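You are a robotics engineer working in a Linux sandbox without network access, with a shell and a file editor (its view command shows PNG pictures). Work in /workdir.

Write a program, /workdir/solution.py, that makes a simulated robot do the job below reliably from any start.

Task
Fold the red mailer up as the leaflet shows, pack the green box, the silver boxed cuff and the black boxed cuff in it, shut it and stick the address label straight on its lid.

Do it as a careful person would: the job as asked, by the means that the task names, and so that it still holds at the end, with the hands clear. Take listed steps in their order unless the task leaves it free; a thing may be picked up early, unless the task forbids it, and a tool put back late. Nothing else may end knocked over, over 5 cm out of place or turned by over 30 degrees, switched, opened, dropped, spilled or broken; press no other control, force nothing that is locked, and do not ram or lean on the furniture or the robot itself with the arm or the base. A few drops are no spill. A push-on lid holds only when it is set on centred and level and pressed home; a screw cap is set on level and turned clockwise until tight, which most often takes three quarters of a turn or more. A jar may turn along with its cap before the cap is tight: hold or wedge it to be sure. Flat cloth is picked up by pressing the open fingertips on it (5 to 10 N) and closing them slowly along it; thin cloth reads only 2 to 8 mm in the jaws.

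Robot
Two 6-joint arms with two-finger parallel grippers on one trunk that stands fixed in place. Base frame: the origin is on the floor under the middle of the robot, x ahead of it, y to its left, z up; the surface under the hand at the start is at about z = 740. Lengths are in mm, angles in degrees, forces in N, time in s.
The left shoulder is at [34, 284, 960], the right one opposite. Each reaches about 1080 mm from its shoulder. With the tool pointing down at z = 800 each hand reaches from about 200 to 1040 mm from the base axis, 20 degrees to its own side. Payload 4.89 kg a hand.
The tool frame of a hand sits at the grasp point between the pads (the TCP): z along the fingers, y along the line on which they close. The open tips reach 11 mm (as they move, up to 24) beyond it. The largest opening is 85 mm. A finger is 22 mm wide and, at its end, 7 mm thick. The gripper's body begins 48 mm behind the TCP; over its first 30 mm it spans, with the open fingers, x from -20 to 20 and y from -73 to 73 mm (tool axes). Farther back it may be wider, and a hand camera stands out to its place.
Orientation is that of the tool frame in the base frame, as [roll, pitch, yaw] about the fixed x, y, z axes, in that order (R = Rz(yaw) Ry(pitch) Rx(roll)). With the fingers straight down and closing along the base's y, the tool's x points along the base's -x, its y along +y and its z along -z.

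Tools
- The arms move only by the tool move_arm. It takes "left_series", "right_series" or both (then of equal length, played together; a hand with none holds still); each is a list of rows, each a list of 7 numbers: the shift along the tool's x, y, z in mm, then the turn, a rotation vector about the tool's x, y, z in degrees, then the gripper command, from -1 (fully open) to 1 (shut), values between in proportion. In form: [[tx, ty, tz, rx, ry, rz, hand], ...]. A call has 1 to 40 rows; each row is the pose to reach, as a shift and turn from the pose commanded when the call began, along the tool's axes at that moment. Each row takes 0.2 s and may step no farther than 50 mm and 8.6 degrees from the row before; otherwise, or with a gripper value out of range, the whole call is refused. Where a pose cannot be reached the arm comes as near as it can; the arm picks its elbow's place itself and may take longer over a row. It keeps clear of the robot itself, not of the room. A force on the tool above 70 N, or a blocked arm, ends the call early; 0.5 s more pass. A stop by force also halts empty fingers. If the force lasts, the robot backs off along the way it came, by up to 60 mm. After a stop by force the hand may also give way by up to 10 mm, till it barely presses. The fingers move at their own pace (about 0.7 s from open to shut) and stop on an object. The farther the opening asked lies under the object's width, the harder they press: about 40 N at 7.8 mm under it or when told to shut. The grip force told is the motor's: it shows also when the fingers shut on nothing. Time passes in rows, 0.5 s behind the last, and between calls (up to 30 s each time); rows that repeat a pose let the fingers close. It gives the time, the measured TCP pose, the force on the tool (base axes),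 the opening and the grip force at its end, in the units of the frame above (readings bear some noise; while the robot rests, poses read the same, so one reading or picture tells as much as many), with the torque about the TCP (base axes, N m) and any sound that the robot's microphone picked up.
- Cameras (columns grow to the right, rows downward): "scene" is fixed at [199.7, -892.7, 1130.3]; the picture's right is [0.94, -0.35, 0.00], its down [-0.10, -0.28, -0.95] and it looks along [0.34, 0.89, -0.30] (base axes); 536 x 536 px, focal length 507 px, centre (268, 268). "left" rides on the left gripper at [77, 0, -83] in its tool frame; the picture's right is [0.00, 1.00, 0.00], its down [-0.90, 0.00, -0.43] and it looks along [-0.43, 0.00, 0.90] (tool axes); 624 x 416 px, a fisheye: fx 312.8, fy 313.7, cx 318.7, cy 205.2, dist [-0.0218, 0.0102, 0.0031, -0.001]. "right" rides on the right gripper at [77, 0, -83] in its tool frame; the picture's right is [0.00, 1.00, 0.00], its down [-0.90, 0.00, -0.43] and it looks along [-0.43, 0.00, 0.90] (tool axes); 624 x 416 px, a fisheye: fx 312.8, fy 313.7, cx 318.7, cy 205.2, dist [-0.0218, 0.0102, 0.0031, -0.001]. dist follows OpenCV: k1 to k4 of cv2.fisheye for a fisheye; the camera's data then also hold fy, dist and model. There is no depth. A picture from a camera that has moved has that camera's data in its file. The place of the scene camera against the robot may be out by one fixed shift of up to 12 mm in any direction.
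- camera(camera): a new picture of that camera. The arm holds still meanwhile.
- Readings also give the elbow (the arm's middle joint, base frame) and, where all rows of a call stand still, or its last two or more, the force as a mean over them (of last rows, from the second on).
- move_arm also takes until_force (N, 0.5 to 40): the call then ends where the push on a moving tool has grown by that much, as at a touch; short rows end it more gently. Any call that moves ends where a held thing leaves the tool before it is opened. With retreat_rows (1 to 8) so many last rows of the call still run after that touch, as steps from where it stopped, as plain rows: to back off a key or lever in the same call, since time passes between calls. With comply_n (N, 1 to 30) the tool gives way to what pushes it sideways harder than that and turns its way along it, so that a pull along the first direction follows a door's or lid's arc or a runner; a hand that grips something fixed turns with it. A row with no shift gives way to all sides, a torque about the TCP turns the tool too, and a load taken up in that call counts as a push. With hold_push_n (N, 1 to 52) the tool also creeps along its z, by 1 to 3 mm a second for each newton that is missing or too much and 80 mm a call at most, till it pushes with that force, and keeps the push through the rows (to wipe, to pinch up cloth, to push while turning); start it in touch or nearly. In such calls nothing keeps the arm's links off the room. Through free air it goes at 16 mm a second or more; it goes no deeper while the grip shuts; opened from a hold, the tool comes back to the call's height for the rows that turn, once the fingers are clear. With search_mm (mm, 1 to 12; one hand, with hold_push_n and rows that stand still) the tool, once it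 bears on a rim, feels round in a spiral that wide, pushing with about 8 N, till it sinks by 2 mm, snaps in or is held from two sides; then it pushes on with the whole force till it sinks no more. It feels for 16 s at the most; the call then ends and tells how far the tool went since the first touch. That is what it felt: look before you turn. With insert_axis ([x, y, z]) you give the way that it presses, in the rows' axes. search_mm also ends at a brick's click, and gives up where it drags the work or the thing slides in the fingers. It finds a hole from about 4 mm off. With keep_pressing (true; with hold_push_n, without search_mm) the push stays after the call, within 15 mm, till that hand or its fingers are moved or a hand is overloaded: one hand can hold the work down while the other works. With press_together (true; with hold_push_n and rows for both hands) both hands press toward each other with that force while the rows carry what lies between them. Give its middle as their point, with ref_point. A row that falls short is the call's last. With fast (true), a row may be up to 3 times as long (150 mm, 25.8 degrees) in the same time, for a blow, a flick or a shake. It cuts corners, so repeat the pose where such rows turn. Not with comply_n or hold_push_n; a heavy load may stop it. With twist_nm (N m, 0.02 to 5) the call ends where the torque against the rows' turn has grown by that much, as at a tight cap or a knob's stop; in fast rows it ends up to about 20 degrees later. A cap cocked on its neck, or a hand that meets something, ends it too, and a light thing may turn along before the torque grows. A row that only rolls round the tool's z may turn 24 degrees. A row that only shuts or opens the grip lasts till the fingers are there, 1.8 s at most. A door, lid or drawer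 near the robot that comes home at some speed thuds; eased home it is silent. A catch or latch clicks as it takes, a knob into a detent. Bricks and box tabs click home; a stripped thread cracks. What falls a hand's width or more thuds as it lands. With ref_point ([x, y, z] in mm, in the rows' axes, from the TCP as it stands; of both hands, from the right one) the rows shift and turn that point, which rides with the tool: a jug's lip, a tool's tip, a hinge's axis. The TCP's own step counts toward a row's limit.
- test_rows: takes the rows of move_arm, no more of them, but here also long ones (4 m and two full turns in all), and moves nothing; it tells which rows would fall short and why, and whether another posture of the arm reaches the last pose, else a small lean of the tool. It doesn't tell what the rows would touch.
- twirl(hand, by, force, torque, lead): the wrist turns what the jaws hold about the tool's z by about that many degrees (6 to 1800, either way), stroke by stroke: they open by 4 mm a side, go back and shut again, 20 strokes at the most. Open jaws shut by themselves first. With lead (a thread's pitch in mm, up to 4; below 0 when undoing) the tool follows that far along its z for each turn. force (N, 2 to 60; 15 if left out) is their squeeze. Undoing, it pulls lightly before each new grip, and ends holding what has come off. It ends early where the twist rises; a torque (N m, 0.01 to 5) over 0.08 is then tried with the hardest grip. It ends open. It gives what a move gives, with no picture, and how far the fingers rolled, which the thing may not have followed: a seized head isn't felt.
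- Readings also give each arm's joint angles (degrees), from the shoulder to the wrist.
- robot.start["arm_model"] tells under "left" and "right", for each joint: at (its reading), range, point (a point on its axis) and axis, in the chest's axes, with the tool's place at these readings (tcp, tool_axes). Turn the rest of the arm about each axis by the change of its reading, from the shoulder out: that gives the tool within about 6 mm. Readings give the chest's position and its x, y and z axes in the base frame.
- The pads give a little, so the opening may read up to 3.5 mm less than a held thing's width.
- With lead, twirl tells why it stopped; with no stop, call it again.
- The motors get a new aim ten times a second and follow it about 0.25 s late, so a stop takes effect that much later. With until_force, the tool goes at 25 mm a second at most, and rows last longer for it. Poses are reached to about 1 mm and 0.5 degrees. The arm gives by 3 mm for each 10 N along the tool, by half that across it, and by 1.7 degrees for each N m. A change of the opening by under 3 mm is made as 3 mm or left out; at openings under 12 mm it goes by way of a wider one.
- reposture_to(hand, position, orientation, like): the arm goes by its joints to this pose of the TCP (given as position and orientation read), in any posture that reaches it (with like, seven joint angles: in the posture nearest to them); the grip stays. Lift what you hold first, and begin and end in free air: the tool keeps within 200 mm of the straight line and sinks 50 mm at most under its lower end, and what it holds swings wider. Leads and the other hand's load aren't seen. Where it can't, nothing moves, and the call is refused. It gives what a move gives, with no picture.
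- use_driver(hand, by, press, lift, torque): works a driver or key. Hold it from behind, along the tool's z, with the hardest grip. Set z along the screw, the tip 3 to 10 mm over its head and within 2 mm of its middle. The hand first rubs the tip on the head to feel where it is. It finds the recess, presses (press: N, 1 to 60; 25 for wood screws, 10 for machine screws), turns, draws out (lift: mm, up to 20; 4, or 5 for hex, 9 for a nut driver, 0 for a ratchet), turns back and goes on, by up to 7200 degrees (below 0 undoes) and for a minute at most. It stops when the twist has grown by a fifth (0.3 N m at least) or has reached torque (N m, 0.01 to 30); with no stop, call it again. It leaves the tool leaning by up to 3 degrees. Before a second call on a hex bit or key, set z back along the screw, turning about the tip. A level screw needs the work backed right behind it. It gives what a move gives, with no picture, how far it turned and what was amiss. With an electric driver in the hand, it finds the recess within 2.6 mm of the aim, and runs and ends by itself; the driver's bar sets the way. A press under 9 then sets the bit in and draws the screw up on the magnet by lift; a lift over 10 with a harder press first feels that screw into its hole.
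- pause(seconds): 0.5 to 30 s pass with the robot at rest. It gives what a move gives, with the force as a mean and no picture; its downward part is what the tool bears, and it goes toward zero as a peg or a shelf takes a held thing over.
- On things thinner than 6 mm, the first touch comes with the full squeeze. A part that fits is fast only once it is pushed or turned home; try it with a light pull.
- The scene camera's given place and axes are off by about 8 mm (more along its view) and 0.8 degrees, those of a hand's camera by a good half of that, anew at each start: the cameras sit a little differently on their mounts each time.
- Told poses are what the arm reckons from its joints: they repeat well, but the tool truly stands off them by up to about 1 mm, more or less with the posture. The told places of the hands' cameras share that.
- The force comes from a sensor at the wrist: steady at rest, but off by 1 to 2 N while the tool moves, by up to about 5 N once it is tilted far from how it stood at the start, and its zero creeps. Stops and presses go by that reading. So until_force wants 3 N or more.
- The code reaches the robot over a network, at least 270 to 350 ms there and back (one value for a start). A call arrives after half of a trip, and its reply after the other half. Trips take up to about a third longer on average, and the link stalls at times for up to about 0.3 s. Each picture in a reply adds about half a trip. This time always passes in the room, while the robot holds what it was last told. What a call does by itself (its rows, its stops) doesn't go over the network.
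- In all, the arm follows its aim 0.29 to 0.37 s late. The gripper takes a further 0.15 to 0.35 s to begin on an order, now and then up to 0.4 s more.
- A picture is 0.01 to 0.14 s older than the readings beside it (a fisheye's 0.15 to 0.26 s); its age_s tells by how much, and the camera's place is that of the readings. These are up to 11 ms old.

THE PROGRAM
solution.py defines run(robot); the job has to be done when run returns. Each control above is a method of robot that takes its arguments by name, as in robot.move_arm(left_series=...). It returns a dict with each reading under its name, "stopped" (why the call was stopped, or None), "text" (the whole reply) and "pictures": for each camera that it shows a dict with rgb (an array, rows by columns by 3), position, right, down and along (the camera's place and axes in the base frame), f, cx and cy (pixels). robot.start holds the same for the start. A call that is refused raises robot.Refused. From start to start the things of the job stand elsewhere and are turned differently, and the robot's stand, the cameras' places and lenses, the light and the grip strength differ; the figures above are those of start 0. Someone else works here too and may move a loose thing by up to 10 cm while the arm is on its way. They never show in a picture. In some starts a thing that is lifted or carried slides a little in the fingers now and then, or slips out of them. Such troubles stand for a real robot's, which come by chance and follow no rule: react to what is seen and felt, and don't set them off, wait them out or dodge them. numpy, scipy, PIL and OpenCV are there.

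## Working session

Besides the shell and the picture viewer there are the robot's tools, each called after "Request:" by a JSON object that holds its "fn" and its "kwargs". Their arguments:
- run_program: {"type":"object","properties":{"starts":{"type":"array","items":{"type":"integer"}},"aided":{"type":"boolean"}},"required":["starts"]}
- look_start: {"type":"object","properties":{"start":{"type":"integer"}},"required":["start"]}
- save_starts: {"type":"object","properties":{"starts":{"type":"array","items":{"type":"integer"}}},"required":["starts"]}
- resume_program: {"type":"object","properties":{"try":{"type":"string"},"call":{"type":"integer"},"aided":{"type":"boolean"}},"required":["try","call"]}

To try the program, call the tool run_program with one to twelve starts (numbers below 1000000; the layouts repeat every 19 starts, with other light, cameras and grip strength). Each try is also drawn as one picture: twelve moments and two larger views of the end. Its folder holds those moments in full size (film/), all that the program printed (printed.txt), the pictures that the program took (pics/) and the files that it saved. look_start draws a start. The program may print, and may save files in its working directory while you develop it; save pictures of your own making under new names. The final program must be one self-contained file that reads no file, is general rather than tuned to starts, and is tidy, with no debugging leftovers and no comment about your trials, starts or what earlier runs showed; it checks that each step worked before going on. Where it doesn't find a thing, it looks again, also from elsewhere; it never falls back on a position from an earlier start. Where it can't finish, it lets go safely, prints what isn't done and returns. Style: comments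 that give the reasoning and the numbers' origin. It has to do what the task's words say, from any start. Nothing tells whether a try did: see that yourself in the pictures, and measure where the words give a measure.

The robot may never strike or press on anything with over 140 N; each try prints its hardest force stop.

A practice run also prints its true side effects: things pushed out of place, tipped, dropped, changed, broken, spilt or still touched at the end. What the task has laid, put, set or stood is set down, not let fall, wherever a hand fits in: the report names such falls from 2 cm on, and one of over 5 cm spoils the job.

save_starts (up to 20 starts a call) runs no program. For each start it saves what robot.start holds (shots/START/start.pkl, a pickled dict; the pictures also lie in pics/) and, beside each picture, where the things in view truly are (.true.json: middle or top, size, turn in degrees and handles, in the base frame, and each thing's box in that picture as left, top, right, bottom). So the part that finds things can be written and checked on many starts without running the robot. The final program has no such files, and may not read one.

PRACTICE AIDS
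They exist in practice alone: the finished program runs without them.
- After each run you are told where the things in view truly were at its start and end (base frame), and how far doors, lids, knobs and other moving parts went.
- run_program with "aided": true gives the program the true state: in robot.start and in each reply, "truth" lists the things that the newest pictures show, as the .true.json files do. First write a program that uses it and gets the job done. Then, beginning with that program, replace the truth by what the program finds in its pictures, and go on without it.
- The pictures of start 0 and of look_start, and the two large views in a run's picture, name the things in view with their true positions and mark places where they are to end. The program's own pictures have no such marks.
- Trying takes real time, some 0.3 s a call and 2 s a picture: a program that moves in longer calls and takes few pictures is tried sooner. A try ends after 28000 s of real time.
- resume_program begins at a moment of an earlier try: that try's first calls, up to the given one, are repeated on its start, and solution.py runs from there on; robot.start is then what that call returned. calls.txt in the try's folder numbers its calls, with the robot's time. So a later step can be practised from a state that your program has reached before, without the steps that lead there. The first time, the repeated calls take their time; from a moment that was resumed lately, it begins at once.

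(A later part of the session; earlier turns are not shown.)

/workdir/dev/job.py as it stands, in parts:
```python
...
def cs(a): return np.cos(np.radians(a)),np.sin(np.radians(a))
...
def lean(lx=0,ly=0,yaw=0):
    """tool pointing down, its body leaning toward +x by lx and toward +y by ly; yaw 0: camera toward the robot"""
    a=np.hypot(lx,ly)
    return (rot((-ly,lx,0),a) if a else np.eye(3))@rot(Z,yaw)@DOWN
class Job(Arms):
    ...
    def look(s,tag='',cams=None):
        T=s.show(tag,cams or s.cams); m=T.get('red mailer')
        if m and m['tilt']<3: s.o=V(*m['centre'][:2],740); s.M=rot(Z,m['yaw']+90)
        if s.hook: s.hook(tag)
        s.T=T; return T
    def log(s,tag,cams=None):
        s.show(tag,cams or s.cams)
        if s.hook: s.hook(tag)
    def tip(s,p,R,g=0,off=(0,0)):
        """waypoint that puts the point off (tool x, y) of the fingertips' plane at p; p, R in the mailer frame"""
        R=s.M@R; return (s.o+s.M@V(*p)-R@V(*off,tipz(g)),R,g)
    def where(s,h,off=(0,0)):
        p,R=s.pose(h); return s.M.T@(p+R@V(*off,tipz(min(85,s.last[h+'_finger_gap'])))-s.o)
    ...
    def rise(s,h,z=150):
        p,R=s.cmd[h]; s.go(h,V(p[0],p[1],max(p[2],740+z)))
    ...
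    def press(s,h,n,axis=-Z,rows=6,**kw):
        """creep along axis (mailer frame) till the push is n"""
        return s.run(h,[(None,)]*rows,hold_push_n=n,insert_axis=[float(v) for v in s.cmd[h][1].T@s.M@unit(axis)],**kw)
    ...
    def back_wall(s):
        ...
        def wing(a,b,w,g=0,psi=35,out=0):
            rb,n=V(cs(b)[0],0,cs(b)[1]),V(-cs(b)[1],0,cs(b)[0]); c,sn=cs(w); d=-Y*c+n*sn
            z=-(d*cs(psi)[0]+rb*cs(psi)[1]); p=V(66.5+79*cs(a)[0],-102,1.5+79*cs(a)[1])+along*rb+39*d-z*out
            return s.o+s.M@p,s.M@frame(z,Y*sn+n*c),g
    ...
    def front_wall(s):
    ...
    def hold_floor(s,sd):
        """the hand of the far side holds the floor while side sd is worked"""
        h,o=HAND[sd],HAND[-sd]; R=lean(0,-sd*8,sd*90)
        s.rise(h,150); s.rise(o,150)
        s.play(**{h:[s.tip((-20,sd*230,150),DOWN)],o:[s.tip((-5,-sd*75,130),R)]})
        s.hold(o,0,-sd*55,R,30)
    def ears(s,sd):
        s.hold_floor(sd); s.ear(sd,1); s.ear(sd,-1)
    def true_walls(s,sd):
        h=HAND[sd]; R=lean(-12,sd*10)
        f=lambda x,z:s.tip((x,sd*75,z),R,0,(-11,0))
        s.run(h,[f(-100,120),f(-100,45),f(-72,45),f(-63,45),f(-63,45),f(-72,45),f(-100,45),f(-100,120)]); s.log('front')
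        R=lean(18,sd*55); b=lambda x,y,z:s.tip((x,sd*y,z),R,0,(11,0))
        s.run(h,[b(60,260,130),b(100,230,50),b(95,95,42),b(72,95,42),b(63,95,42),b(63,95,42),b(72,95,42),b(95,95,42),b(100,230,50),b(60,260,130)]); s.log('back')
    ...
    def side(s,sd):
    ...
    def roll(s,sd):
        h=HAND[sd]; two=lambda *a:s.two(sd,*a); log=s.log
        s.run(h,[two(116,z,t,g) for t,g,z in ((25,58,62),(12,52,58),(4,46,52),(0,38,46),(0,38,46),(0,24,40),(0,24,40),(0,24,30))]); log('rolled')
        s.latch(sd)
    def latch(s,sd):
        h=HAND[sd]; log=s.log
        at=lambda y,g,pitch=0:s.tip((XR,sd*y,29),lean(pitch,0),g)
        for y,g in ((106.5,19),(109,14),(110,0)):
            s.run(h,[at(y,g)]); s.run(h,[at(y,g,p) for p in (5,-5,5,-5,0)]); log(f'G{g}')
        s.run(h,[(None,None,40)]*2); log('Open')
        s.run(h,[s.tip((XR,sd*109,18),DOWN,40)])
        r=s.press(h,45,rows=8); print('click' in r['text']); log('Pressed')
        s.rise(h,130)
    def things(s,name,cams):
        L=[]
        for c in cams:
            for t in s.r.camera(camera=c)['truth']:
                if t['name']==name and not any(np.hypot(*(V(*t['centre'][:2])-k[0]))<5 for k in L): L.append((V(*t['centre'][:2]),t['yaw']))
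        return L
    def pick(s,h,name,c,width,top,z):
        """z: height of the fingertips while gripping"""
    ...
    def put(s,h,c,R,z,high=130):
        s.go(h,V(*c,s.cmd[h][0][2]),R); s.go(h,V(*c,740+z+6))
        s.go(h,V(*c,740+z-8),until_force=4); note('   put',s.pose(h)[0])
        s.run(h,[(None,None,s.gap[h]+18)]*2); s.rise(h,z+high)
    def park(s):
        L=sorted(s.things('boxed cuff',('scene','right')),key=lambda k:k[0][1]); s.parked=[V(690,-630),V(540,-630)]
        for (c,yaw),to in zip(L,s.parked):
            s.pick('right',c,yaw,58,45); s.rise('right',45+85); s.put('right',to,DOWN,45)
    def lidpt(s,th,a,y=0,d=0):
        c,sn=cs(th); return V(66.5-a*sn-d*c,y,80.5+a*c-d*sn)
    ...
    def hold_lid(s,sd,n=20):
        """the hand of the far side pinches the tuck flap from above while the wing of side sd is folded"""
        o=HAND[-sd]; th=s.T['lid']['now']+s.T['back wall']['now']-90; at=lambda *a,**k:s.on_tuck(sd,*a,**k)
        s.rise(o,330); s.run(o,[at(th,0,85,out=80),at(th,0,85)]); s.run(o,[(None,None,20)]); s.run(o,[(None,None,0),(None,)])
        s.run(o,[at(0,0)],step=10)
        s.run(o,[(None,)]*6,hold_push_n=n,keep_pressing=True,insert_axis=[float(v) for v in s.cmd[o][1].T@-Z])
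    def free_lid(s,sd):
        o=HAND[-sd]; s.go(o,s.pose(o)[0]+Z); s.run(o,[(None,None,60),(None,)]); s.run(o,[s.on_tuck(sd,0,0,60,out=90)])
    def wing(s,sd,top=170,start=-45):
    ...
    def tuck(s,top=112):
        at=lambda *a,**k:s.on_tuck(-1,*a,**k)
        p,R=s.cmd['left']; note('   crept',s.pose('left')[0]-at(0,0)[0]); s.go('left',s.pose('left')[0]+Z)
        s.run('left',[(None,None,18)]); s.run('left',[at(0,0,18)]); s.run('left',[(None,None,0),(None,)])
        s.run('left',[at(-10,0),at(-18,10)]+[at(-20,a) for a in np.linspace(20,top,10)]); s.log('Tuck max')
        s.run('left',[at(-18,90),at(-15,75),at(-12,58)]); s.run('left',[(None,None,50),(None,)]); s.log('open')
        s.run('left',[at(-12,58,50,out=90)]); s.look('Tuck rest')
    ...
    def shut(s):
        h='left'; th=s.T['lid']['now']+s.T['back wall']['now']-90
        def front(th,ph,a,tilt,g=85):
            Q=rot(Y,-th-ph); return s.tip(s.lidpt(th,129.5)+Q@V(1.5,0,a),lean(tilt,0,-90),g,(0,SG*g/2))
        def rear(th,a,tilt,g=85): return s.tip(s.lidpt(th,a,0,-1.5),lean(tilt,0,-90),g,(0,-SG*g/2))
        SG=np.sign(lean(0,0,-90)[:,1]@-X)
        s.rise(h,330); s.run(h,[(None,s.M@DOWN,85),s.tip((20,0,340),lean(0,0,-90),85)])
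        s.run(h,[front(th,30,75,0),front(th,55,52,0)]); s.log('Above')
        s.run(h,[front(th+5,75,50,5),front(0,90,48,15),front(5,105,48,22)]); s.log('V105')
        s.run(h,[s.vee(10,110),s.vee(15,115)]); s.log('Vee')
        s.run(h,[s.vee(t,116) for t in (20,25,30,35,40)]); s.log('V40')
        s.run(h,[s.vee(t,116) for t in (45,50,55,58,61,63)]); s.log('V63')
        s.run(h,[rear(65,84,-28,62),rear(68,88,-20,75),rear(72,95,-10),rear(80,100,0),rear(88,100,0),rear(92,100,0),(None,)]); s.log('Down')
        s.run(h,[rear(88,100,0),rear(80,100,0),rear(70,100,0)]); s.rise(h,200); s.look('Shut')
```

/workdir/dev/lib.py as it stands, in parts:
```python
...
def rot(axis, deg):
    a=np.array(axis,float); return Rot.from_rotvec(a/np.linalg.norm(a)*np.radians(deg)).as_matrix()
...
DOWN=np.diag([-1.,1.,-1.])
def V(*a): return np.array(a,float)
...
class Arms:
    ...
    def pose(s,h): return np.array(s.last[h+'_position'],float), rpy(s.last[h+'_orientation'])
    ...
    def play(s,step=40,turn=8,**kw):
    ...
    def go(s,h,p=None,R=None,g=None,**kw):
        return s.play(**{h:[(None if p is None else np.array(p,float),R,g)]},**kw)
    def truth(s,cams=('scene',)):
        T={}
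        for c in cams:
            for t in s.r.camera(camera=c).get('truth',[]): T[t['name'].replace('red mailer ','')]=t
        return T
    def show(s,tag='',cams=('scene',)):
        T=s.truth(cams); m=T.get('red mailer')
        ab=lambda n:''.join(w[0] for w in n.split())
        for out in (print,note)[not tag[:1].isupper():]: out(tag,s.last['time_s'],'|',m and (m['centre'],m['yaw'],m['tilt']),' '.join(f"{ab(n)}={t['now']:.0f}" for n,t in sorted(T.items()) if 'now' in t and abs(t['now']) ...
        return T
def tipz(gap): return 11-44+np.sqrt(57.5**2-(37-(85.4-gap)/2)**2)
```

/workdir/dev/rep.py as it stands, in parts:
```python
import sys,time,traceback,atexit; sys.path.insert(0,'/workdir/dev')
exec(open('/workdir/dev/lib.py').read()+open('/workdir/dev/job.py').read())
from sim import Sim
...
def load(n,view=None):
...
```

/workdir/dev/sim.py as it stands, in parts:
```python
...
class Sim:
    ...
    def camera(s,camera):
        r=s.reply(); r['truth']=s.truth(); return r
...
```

```bash
cd /workdir; cut -c1-190 runs/040_start0/printed.txt runs/040_start9/printed.txt runs/041_start0/printed.txt; grep -v "^  t=" runs/041_start0/log.txt | cut -c1-170 | sed -n 8,40p; cat runs/041_start0/pics/000_scene.json | head -c 600; python - <<'EOF'
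import pickle
for i in range(19):
    s=pickle.load(open(f'shots/{i}/start.pkl','rb')); print(i,s['chest position'],s['left_position'],s['right_position'],[round(v) for v in s['pictures']['scene']['position']])
EOF
```

```text
Over 88.1 | ([532.0, -31.0, 741.0], -89.0, 0) bw=162 fw=1 l=-60 rbe=-79 rlw=-14 | F [-3.8  1.2 29.2] [ 3.3 -2.6 33.3]
Back wall 102.3 | ([540.0, -165.0, 741.0], -91.0, 0) l=-27 rbe=-42 rlw=-1 tf=-1 | F [-0.4 -0.3 -0.1] [1.6 1.3 2.8]
Rocked 116.2 | ([550.0, -170.0, 747.0], -89.0, 1) bw=70 fw=1 lbe=-38 l=-36 rbe=-34 rfe=1 rlw=-1 tf=-1 | F [-0.5 -0.6  0.6] [ 0.6 -0.3  0.9]
Rests 122.2 | ([549.0, -170.0, 744.0], -89.0, 1) bw=75 fw=1 l=-35 rbe=-33 rlw=-1 tf=-1 | F [ 0.5 -0.5  0.1] [ 0.9 -0.7  0.1]
Held 129.7 | ([550.0, -170.0, 741.0], -89.0, 0) bw=83 fw=1 lbe=-38 l=-33 rbe=-33 rfe=1 rlw=-1 | F [ 0.4 -0.1  0.3] [-6.1 -1.8 34.9]
Over 138.3 | ([550.0, -170.0, 741.0], -89.0, 0) bw=83 fw=1 lbe=-38 l=-33 rbe=-33 rfe=1 | F [-8.7  6.8 33.1] [-4.4 -1.9 33.4]
Front wall 143.2 | ([550.0, -170.0, 741.0], -89.0, 0) bw=83 fw=1 lbe=-38 l=-33 rbe=-33 rfe=1 rlw=-1 | F [0.  0.3 0.3] [-5.7 -1.5 34.7]
Over 82.5 | ([385.0, -27.0, 741.0], -95.0, 0) bw=162 fw=1 l=-59 rbe=-79 rlw=-12 | F [-6.3  2.9 29.8] [ 5.3 -1.8 25.2]
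Back wall 96.2 | ([472.0, -167.0, 743.0], -90.0, 1) bw=74 l=-24 rbe=-22 rlw=4 | F [-0.1  0.1 -0.9] [-1.1 -0.8 -1.1]
Rocked 108.8 | ([473.0, -167.0, 754.0], -90.0, 5) bw=69 fw=1 l=-28 rbe=-21 rfe=1 rlw=4 | F [-1.3 -0.4  1.9] [-1.  -0.4 -0.8]
Rests 114.5 | ([482.0, -168.0, 754.0], -90.0, 5) bw=69 fw=1 l=-28 rbe=-21 rfe=1 rlw=4 | F [-1.9  0.5  1.1] [-0.5 -0.4 -0.6]
Held 121.5 | ([484.0, -168.0, 741.0], -91.0, 0) bw=82 lbe=-33 l=-28 rbe=-25 rfe=1 rlw=4 | F [-2.  -0.2  1.2] [-7.7 -1.9 35.5]
Over 129.8 | ([484.0, -168.0, 741.0], -91.0, 0) bw=82 lbe=-33 l=-28 rbe=-25 rfe=1 | F [-8.9  2.8 34. ] [-6.4 -2.2 34.3]
Front wall 134.6 | ([484.0, -168.0, 741.0], -91.0, 0) bw=82 lbe=-33 l=-28 rbe=-25 rfe=1 rlw=4 | F [-2.  -0.1  1. ] [-7.4 -2.  35.6]
Pinched 144.0 | ([540.0, -165.0, 741.0], -91.0, 0) bw=86 lfe=80 l=-27 rbe=-42 rfe=1 rlw=-1 | F [ 0.5 -2.3  0.6] [-5.9 -1.8 35.2]
Raised 150.7 | ([540.0, -165.0, 741.0], -91.0, 0) bw=86 fw=97 lbe=-42 lfe=6 l=-27 rbe=-42 rfe=1 | F [0.8 1.4 1.4] [-5.3 -1.7 34.9]
Rests 159.1 | ([541.0, -165.0, 741.0], -92.0, 0) bw=85 fw=52 l=-27 rbe=-42 rfe=1 | F [ 0.5  1.4 -0.1] [-3.9 -1.7 34.7]
Over 173.0 | ([542.0, -165.0, 741.0], -92.0, 0) bw=85 fw=162 lbe=-42 lfe=-79 l=-27 rbe=-42 rfe=-79 | F [-9.6  2.6 34.1] [-1.4 -1.6 33.2]
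Front wall 177.0 | ([542.0, -165.0, 741.0], -92.0, 0) bw=85 fw=94 lbe=-42 lfe=-42 l=-27 rbe=-42 rfe=-42 rlw=-1 | F [-0.3 -0.2  0.8] [-2.7 -1.4 34.2]
Left ears 230.9 | ([543.0, -165.0, 741.0], -92.0, 0) bw=83 fw=85 lbe=92 lfe=92 rbe=-42 rfe=-42 | F [-0.3  1.7  0.1] [-5.1 -0.9 28.6]
Right ears 286.4 | ([543.0, -166.0, 741.0], -92.0, 0) bw=74 fw=84 lbe=92 lfe=92 rbe=89 rfe=94 rlw=-1 | F [-5.9  4.5 30.1] [ 1.5 -0.1  1.4]
True 301.5 | ([542.0, -164.0, 741.0], -92.0, 0) bw=89 fw=92 lbe=91 lfe=92 l=-10 rfe=94 rlw=-28 | F [-7.7  5.3 30. ] [1.7 1.3 3. ]
Over 173.0 | ([542.0, -165.0, 741.0], -92.0, 0) bw=85 fw=162 lbe=-42 lfe=-79 l=-27 rbe=-42 rfe=-79 | F [-9.6  2.6 34.1] [-1.4 -1.6 33.2]
   resync [-1.1  2.4 -6. ]
Front wall 177.0 | ([542.0, -165.0, 741.0], -92.0, 0) bw=85 fw=94 lbe=-42 lfe=-42 l=-27 rbe=-42 rfe=-42 rlw=-1 | F [-0.3 -0.2  0.8] [-2.7 -1.4 34.2]
   resync [-1.9 -0.9 -3.3]
in 196.7 | ([542.0, -165.0, 741.0], -92.0, 0) bw=85 fw=94 lbe=-42 l=-27 rbe=-42 rfe=-42 | F [0.5 1.8 0.7] [-7.1 -0.5 29.5]
90 203.0 | ([542.0, -165.0, 741.0], -92.0, 0) bw=87 fw=94 lbe=88 lfe=-42 rbe=-42 rfe=-42 | F [0.2 2.4 0.7] [-6.3 -0.4 28.9]
ear max 207.0 | ([542.0, -165.0, 741.0], -92.0, 0) bw=83 fw=94 lbe=167 l=-28 rbe=-42 rfe=-42 | F [-1.   0.6  0.6] [-6.5  0.  28.8]
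ear rest 211.0 | ([542.0, -165.0, 741.0], -92.0, 0) bw=83 fw=94 lbe=92 lfe=-42 rbe=-42 rfe=-42 | F [ 0.7  1.6 -0.3] [-6.6 -0.4 28.9]
in 216.2 | ([542.0, -165.0, 741.0], -92.0, 0) bw=83 fw=94 lbe=92 lfe=-42 l=-28 rbe=-42 rfe=-42 rlw=-1 | F [-0.3 -1.   0.8] [-6.4  0.  28.6]
90 222.5 | ([543.0, -165.0, 741.0], -92.0, 0) bw=83 fw=92 lbe=92 lfe=88 l=-28 rbe=-42 rfe=-42 | F [0.8 2.3 0.1] [-5.2 -0.5 28.3]
ear max 226.5 | ([543.0, -165.0, 741.0], -92.0, 0) bw=83 fw=85 lbe=92 lfe=166 l=-28 rbe=-42 rfe=-42 rlw=-1 | F [0.6 1.2 1.2] [-5.4 -0.5 28.4]
ear rest 230.9 | ([543.0, -165.0, 741.0], -92.0, 0) bw=83 fw=85 lbe=92 lfe=92 rbe=-42 rfe=-42 | F [-0.3  1.7  0.1] [-5.1 -0.9 28.6]
Left ears 230.9 | ([543.0, -165.0, 741.0], -92.0, 0) bw=83 fw=85 lbe=92 lfe=92 rbe=-42 rfe=-42 | F [-0.3  1.7  0.1] [-5.1 -0.9 28.6]
   resync [-0.8 -1.8 -2.1]
   resync [-0.9  1.5 -1.1]
in 250.7 | ([543.0, -165.0, 741.0], -92.0, 0) bw=83 fw=85 lbe=92 lfe=92 l=-28 rbe=-42 rlw=-1 | F [-6.   4.5 28.2] [0.9 1.9 2.9]
90 256.9 | ([543.0, -165.0, 741.0], -92.0, 0) bw=87 fw=85 lbe=92 lfe=92 rbe=88 rfe=-42 rlw=-1 | F [-5.9  4.3 28.6] [ 1.7 -1.   0.5]
ear max 260.9 | ([543.0, -165.0, 741.0], -92.0, 0) bw=74 fw=85 lbe=92 lfe=92 l=-28 rbe=162 rfe=-42 rlw=-1 | F [-5.8  3.9 28.3] [ 0.1 -1.   0.5]
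ear rest 265.8 | ([543.0, -165.0, 741.0], -92.0, 0) bw=74 fw=85 lbe=92 lfe=92 rbe=89 rfe=-42 | F [-6.6  4.9 30.8] [1.8 0.6 1.1]
   resync [ 0.5 -0.  -2. ]
in 270.9 | ([543.0, -165.0, 741.0], -92.0, 0) bw=74 fw=85 lbe=92 lfe=92 l=-28 rbe=89 rfe=-42 | F [-6.9  4.5 30.6] [ 0.  -0.7 -0.3]
90 277.3 | ([543.0, -165.0, 741.0], -92.0, 0) bw=74 fw=91 lbe=92 lfe=92 rbe=89 rfe=89 rlw=-1 | F [-6.5  4.5 30.3] [ 1.  -1.1  1.3]
ear max 282.2 | ([543.0, -165.0, 741.0], -92.0, 0) bw=74 fw=84 lbe=92 lfe=92 l=-28 rbe=89 rfe=168 | F [-6.2  4.6 30.3] [ 0.8 -0.3  0.9]
ear rest 286.4 | ([543.0, -165.0, 741.0], -92.0, 0) bw=74 fw=84 lbe=92 lfe=92 rbe=89 rfe=94 rlw=-1 | F [-5.9  4.5 30.1] [ 1.5 -0.1  1.4]
Right ears 286.4 | ([543.0, -166.0, 741.0], -92.0, 0) bw=74 fw=84 lbe=92 lfe=92 rbe=89 rfe=94 rlw=-1 | F [-5.9  4.5 30.1] [ 1.5 -0.1  1.4]
front 293.9 | ([543.0, -166.0, 741.0], -92.0, 0) bw=74 fw=92 lbe=92 lfe=92 l=-28 rbe=89 rfe=94 | F [-5.5  4.2 30. ] [ 0.3 -0.5  0.1]
back 301.5 | ([542.0, -164.0, 741.0], -92.0, 0) bw=89 fw=92 lbe=91 lfe=92 l=-10 rfe=94 rlw=-28 | F [-7.7  5.3 30. ] [1.7 1.3 3. ]
True 301.5 | ([542.0, -164.0, 741.0], -92.0, 0) bw=89 fw=92 lbe=91 lfe=92 l=-10 rfe=94 rlw=-28 | F [-7.7  5.3 30. ] [1.7 1.3 3. ]
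0 [-0.1, -0.3, 960.1] [655.1, 170.5, 1004.3] [513.9, -295.0, 997.3] [200, -893, 1130]
1 [0.1, 0.1, 960.0] [531.2, 326.2, 1041.5] [640.8, -178.1, 1019.5] [303, 961, 1243]
2 [0.2, -0.0, 960.0] [538.2, 155.5, 1001.9] [664.0, -352.1, 1021.6] [81, 709, 1111]
3 [0.2, 0.1, 960.0] [698.3, 317.2, 1000.4] [590.0, -170.6, 1022.1] [329, -774, 1203]
4 [0.0, -0.0, 960.0] [638.3, 305.4, 1033.7] [628.0, -158.9, 979.8] [137, 818, 1210]
5 [0.0, -0.1, 960.0] [734.9, 301.2, 978.8] [555.5, -252.5, 1008.3] [175, 747, 1083]
6 [-0.2, 0.0, 960.0] [605.0, 456.6, 991.8] [531.4, -178.1, 1039.9] [325, -1103, 1368]
7 [-0.1, -0.1, 960.0] [563.5, 394.1, 1000.0] [595.8, -129.5, 1053.7] [123, -706, 1219]
8 [0.0, -0.1, 960.0] [555.9, 295.1, 1040.6] [610.7, -183.2, 1040.7] [213, 1247, 1264]
9 [0.1, -0.1, 959.8] [570.2, 193.7, 1025.7] [695.7, -355.7, 1053.9] [212, 839, 1202]
10 [-0.1, -0.0, 960.0] [608.8, 349.3, 1025.8] [570.5, -228.8, 1062.9] [4, 1114, 1343]
11 [0.0, -0.0, 959.9] [584.5, 236.5, 1022.3] [567.2, -197.1, 1014.1] [123, 780, 1185]
12 [-0.0, -0.0, 960.0] [623.0, 409.0, 978.6] [556.8, -64.0, 1047.5] [83, -634, 1200]
13 [0.3, 0.1, 960.0] [649.7, 360.7, 1037.1] [663.8, -153.7, 986.3] [85, -735, 1121]
14 [-0.1, 0.0, 960.0] [550.6, 369.9, 1060.4] [543.2, -138.0, 1084.5] [50, -701, 1276]
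15 [0.0, -0.1, 960.2] [601.8, 219.7, 1002.1] [643.3, -286.5, 1041.7] [105, -858, 1200]
16 [-0.0, 0.0, 960.0] [675.9, 361.4, 1039.9] [581.4, -213.8, 990.0] [105, -1139, 1159]
17 [0.1, 0.0, 959.9] [649.5, 410.4, 1045.3] [543.6, -137.2, 1068.4] [333, 947, 1263]
18 [0.1, -0.0, 960.0] [644.4, 274.4, 1047.5] [504.2, -245.3, 1052.5] [154, -1130, 1417]cat: runs/041_start0/pics/000_scene.json: No such file or directory
```

```bash
cd /workdir; python - <<'EOF'
s=open('dev/lib.py').read()
s=s.replace("""            for t in s.r.camera(camera=c).get('truth',[]): T[t['name'].replace('red mailer ','')]=t
""","""            for t in s.shot(c): T[t['name'].replace('red mailer ','')]=t
""")
s=s.replace("""    def truth(s,cams=('scene',)):""","""    def shot(s,c):
        r=s.r.camera(camera=c); T=r.get('truth',[])
        with open('truth.jsonl','a') as f: print(json.dumps(dict(tag=s.tag,cam=c,truth=T,**{k:v for k,v in r.items() if k.startswith(('left_','right_','time'))})),file=f)
        return T
    tag=''
    def truth(s,cams=('scene',)):""")
s=s.replace("T=s.truth(cams); m=T.get('red mailer')","s.tag=tag; T=s.truth(cams); m=T.get('red mailer')")
open('dev/lib.py','w').write(s)
s=open('dev/job.py').read()
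s=s.replace("for t in s.r.camera(camera=c)['truth']:","for t in s.shot(c):")
a=s.index("    def park(s):"); b=s.index("    def lidpt(")
s=s[:a]+'''    def survey(s):
        s.look('start',('scene','left','right'))
        for yaw,yl,yr,z,lx in ((0,190,-190,250,0),(-90,100,-230,220,0),(90,230,-100,220,0),(0,150,-150,200,-25)):
            s.play(left=[s.tip((70,yl,z),lean(lx,0,yaw),85)],right=[s.tip((70,yr,z),lean(lx,0,yaw),85)]); s.log('survey',('scene','left','right'))
    def park(s):
        s.play(left=[(V(480,330,1020),DOWN,85)],right=[(V(540,-290,1020),DOWN,85)]); s.tag='cuffs'; s.shot('left')
        L=sorted(s.things('boxed cuff',('scene','right')),key=lambda k:k[0][1]); s.parked=[V(690,-630),V(540,-630)]
        for (c,yaw),to in zip(L,s.parked):
            s.go('right',V(*c,930)); s.pick('right','boxed cuff',c,58,68,40); s.rise('right',150); s.tag='carry'; s.shot('right'); s.put('right',to,DOWN,40+tipz(58))
    def pack(s):
        s.rise('right',170); s.rise('left',170)
        s.play(left=[(V(420,350,1000),DOWN,85)],right=[(V(520,-480,960),DOWN,85)]); s.tag='green'
        (c,yaw),=s.things('green box',('left',)); s.go('left',V(*c,900))
        s.pick('left','green box',c,40,22,4); s.rise('left',170); s.tag='carry'; s.shot('left')
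        s.go('left',s.o+s.M@V(0,150,170),s.M@DOWN); s.look('green')
        s.put('left',(s.o+s.M@V(12,0,0))[:2],s.M@DOWN,7+tipz(40),150); s.look('green in')
        s.go('left',V(420,150,980))
        for y,p in zip((54,-54),(V(690,-630),V(540,-630))):
            s.go('right',V(*p,960),DOWN,85); s.pick('right','boxed cuff',p,58,68,40); s.rise('right',170)
            s.go('right',s.o+s.M@V(5,-230,170)); s.look('cuff')
            s.put('right',(s.o+s.M@V(11,y,0))[:2],s.M@DOWN,43+tipz(58),110); s.look('cuff in')
            s.go('right',s.o+s.M@V(-10,-230,171))
        s.go('right',s.o+s.M@V(-10,-50,300)); s.look('Packed')
    def close(s):
        s.hold_lid(1); s.look('held'); s.go('left',None,None,0); s.wing(1); s.free_lid(1); s.go('right',V(520,-420,1060),DOWN,0); s.look('free')
        s.hold_lid(-1); s.look('held'); s.wing(-1)
        R=lean(-5,-30); s.run('right',[s.tip((-45,-170,140),R),s.tip((-40,-113,100),R,0,(0,-7))]); s.run('right',[s.tip((-40,-110,70),R,0,(0,-7))],until_force=4)
        s.run('right',[(None,)]*6,hold_push_n=20,keep_pressing=True,insert_axis=[float(v) for v in (s.M@R).T@-Z]); s.log('wall held')
        s.tuck(); s.run('right',[s.tip((-45,-150,130),R),s.tip((-45,-300,240),DOWN)]); s.look('tucked'); s.shut()
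        s.go('left',s.o+V(0,0,260),DOWN); T=s.look('Closed')
    def box(s,cams=('scene','right')):
        T=s.truth(cams); l=T['lid']; a=l['axis']; s.M=rot(Z,np.degrees(np.arctan2(a[0],-a[1]))); s.o=V(*l['centre'][:2],740)
    def label(s):
        h='left'; s.go(h,V(540,330,1020),DOWN,24); s.tag='feeder'; t=s.truth((h,))['address label']
        c,Q=V(*t['centre'][:2],740),rot(Z,t['yaw']+90); SG=np.sign(lean(0,0,-90)[:,1]@X); B=10
        def at(x,z,g=0,b=55):
            R=Q@lean(-b,0,-90); return c+Q@V(x,-39,z)-R@V(0,-SG*g/2,tipz(g)),R,g
        arc=lambda b,r=11,g=0,up=0:at(-16.7-r*cs(90-b)[0],75+r*cs(90-b)[1]+up,g,b)
        s.run(h,[at(-60,220,24,0),at(-87,110,24)]); t=s.truth((h,))['address label']; c,Q=V(*t['centre'][:2],740),rot(Z,t['yaw']+90)
        s.run(h,[at(-87,110,24),at(-72,68,24)]); s.truth((h,)); s.run(h,[at(-40,68,24)],step=10)
        s.run(h,[arc(55,21,20),arc(40,16,16),arc(30,11,16)],step=5); s.run(h,[arc(30),(None,)])
        s.run(h,[arc(B)],step=3,turn=4); s.run(h,[arc(B,up=35)],step=2); s.run(h,[at(0,150,0,B)],step=5); s.run(h,[at(0,200,0,20),at(-27.7,200,0,60)],step=15); s.log('peeled')
        s.run('right',[s.tip((33,-64,215),lean(0,0,90),0)]); s.tag='box'; s.box()
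        c,Q=s.o+s.M@V(0,-24,0),s.M; top=81.5; b=55
        lay=lambda a,g=0,r=15:at(50-66.7*cs(a)[0]-r*cs(90-b)[0],top+66.7*cs(a)[1]+r*cs(90-b)[1],g,b)
        s.run(h,[at(-60,200,0,b),at(-40,170,0,b)],step=30,turn=5); s.run(h,[lay(a) for a in (50,40,30,20,8)],step=5)
        for k in range(3):
            s.tag='servo'; t=s.truth(('right',))['address label']; D=s.M@rot(Z,-90-t['yaw']); m=V(*t['centre'][:2],740)
            c=s.o+s.M@V(0,-24,0)+D@(c-m); Q=D@Q; s.run(h,[lay(8)],step=3,turn=3)
        RR=lean(0,0,90)
        def dab(x,y,**kw):
            s.run('right',[s.tip((x,y-24,s.where('right')[2].clip(95)),RR),s.tip((x,y-24,90),RR)]); s.run('right',[s.tip((x,y-24,70),RR)],until_force=3,step=2); s.press('right',10,rows=8,**kw)
        dab(33,0,keep_pressing=True)
        s.run(h,[lay(4)]); s.run(h,[lay(4,16),(None,)]); s.run(h,[at(-62,top+12,16),at(-100,top+45,16)],step=5); s.log('let go'); s.run(h,[at(-100,top+150,16,40)]); s.go(h,V(480,200,1020),DOWN)
        for x,y in ((0,0),(33,33),(33,-33),(0,-33),(0,33),(-33,33),(-33,0),(-33,-33)):
            s.go('right',s.pose('right')[0]+Z*14); dab(x,y)
        s.rise('right',260); T=s.look('Labelled'); print(T['address label'],T['lid'])
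    def all(s):
        s.cams=('scene','left','right'); s.survey(); s.park(); s.look('parked')
        s.back_wall(); s.front_wall(); s.ears(1); s.ears(-1); s.log('Ears'); s.true_walls(-1); s.log('True')
        for sd in (-1,1): s.hold_floor(sd); s.look('held'); s.side(sd); s.roll(sd); s.look('Side')
        s.pack(); s.close(); s.label()
'''+s[b:]
for t in ('Over','Pinched','Raised','Rests','Open','Pressed','Max','Rest','Tuck max','Above','V105','Vee','V40','V63','Down'): s=s.replace(f"log('{t}')",f"log('{t.lower()}')")
s=s.replace("log(f'G{g}')","log(f'g{g}')").replace("look('Shut')","look('shut')")
s=s.replace("""    def log(s,tag,cams=None):
        s.show(tag,cams or s.cams)""","""    def log(s,tag,cams=None):
        s.show(tag,cams or (s.cams if tag[0].isupper() else ('scene',)))""")
open('dev/job.py','w').write(s)
EOF
cat > tmp/e.py <<'EOF'
def run(robot,J=None):
    J=Job(robot)
    try: J.all()
    except Exception as e:
        import traceback; print(repr(e),[f.name+':'+str(f.lineno) for f in traceback.extract_tb(e.__traceback__)][1:-1]); J.log('Fail')
EOF
cat dev/lib.py dev/job.py tmp/e.py > solution.py; python -c "
exec(open('solution.py').read())
R=lean(-5,-30); print(R, R@V(0,-7,0))"
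```

```text
[[-1.  -0.   0.1]
 [ 0.   0.9  0.5]
 [-0.1  0.5 -0.9]] [ 0.2 -6.1 -3.5]
```

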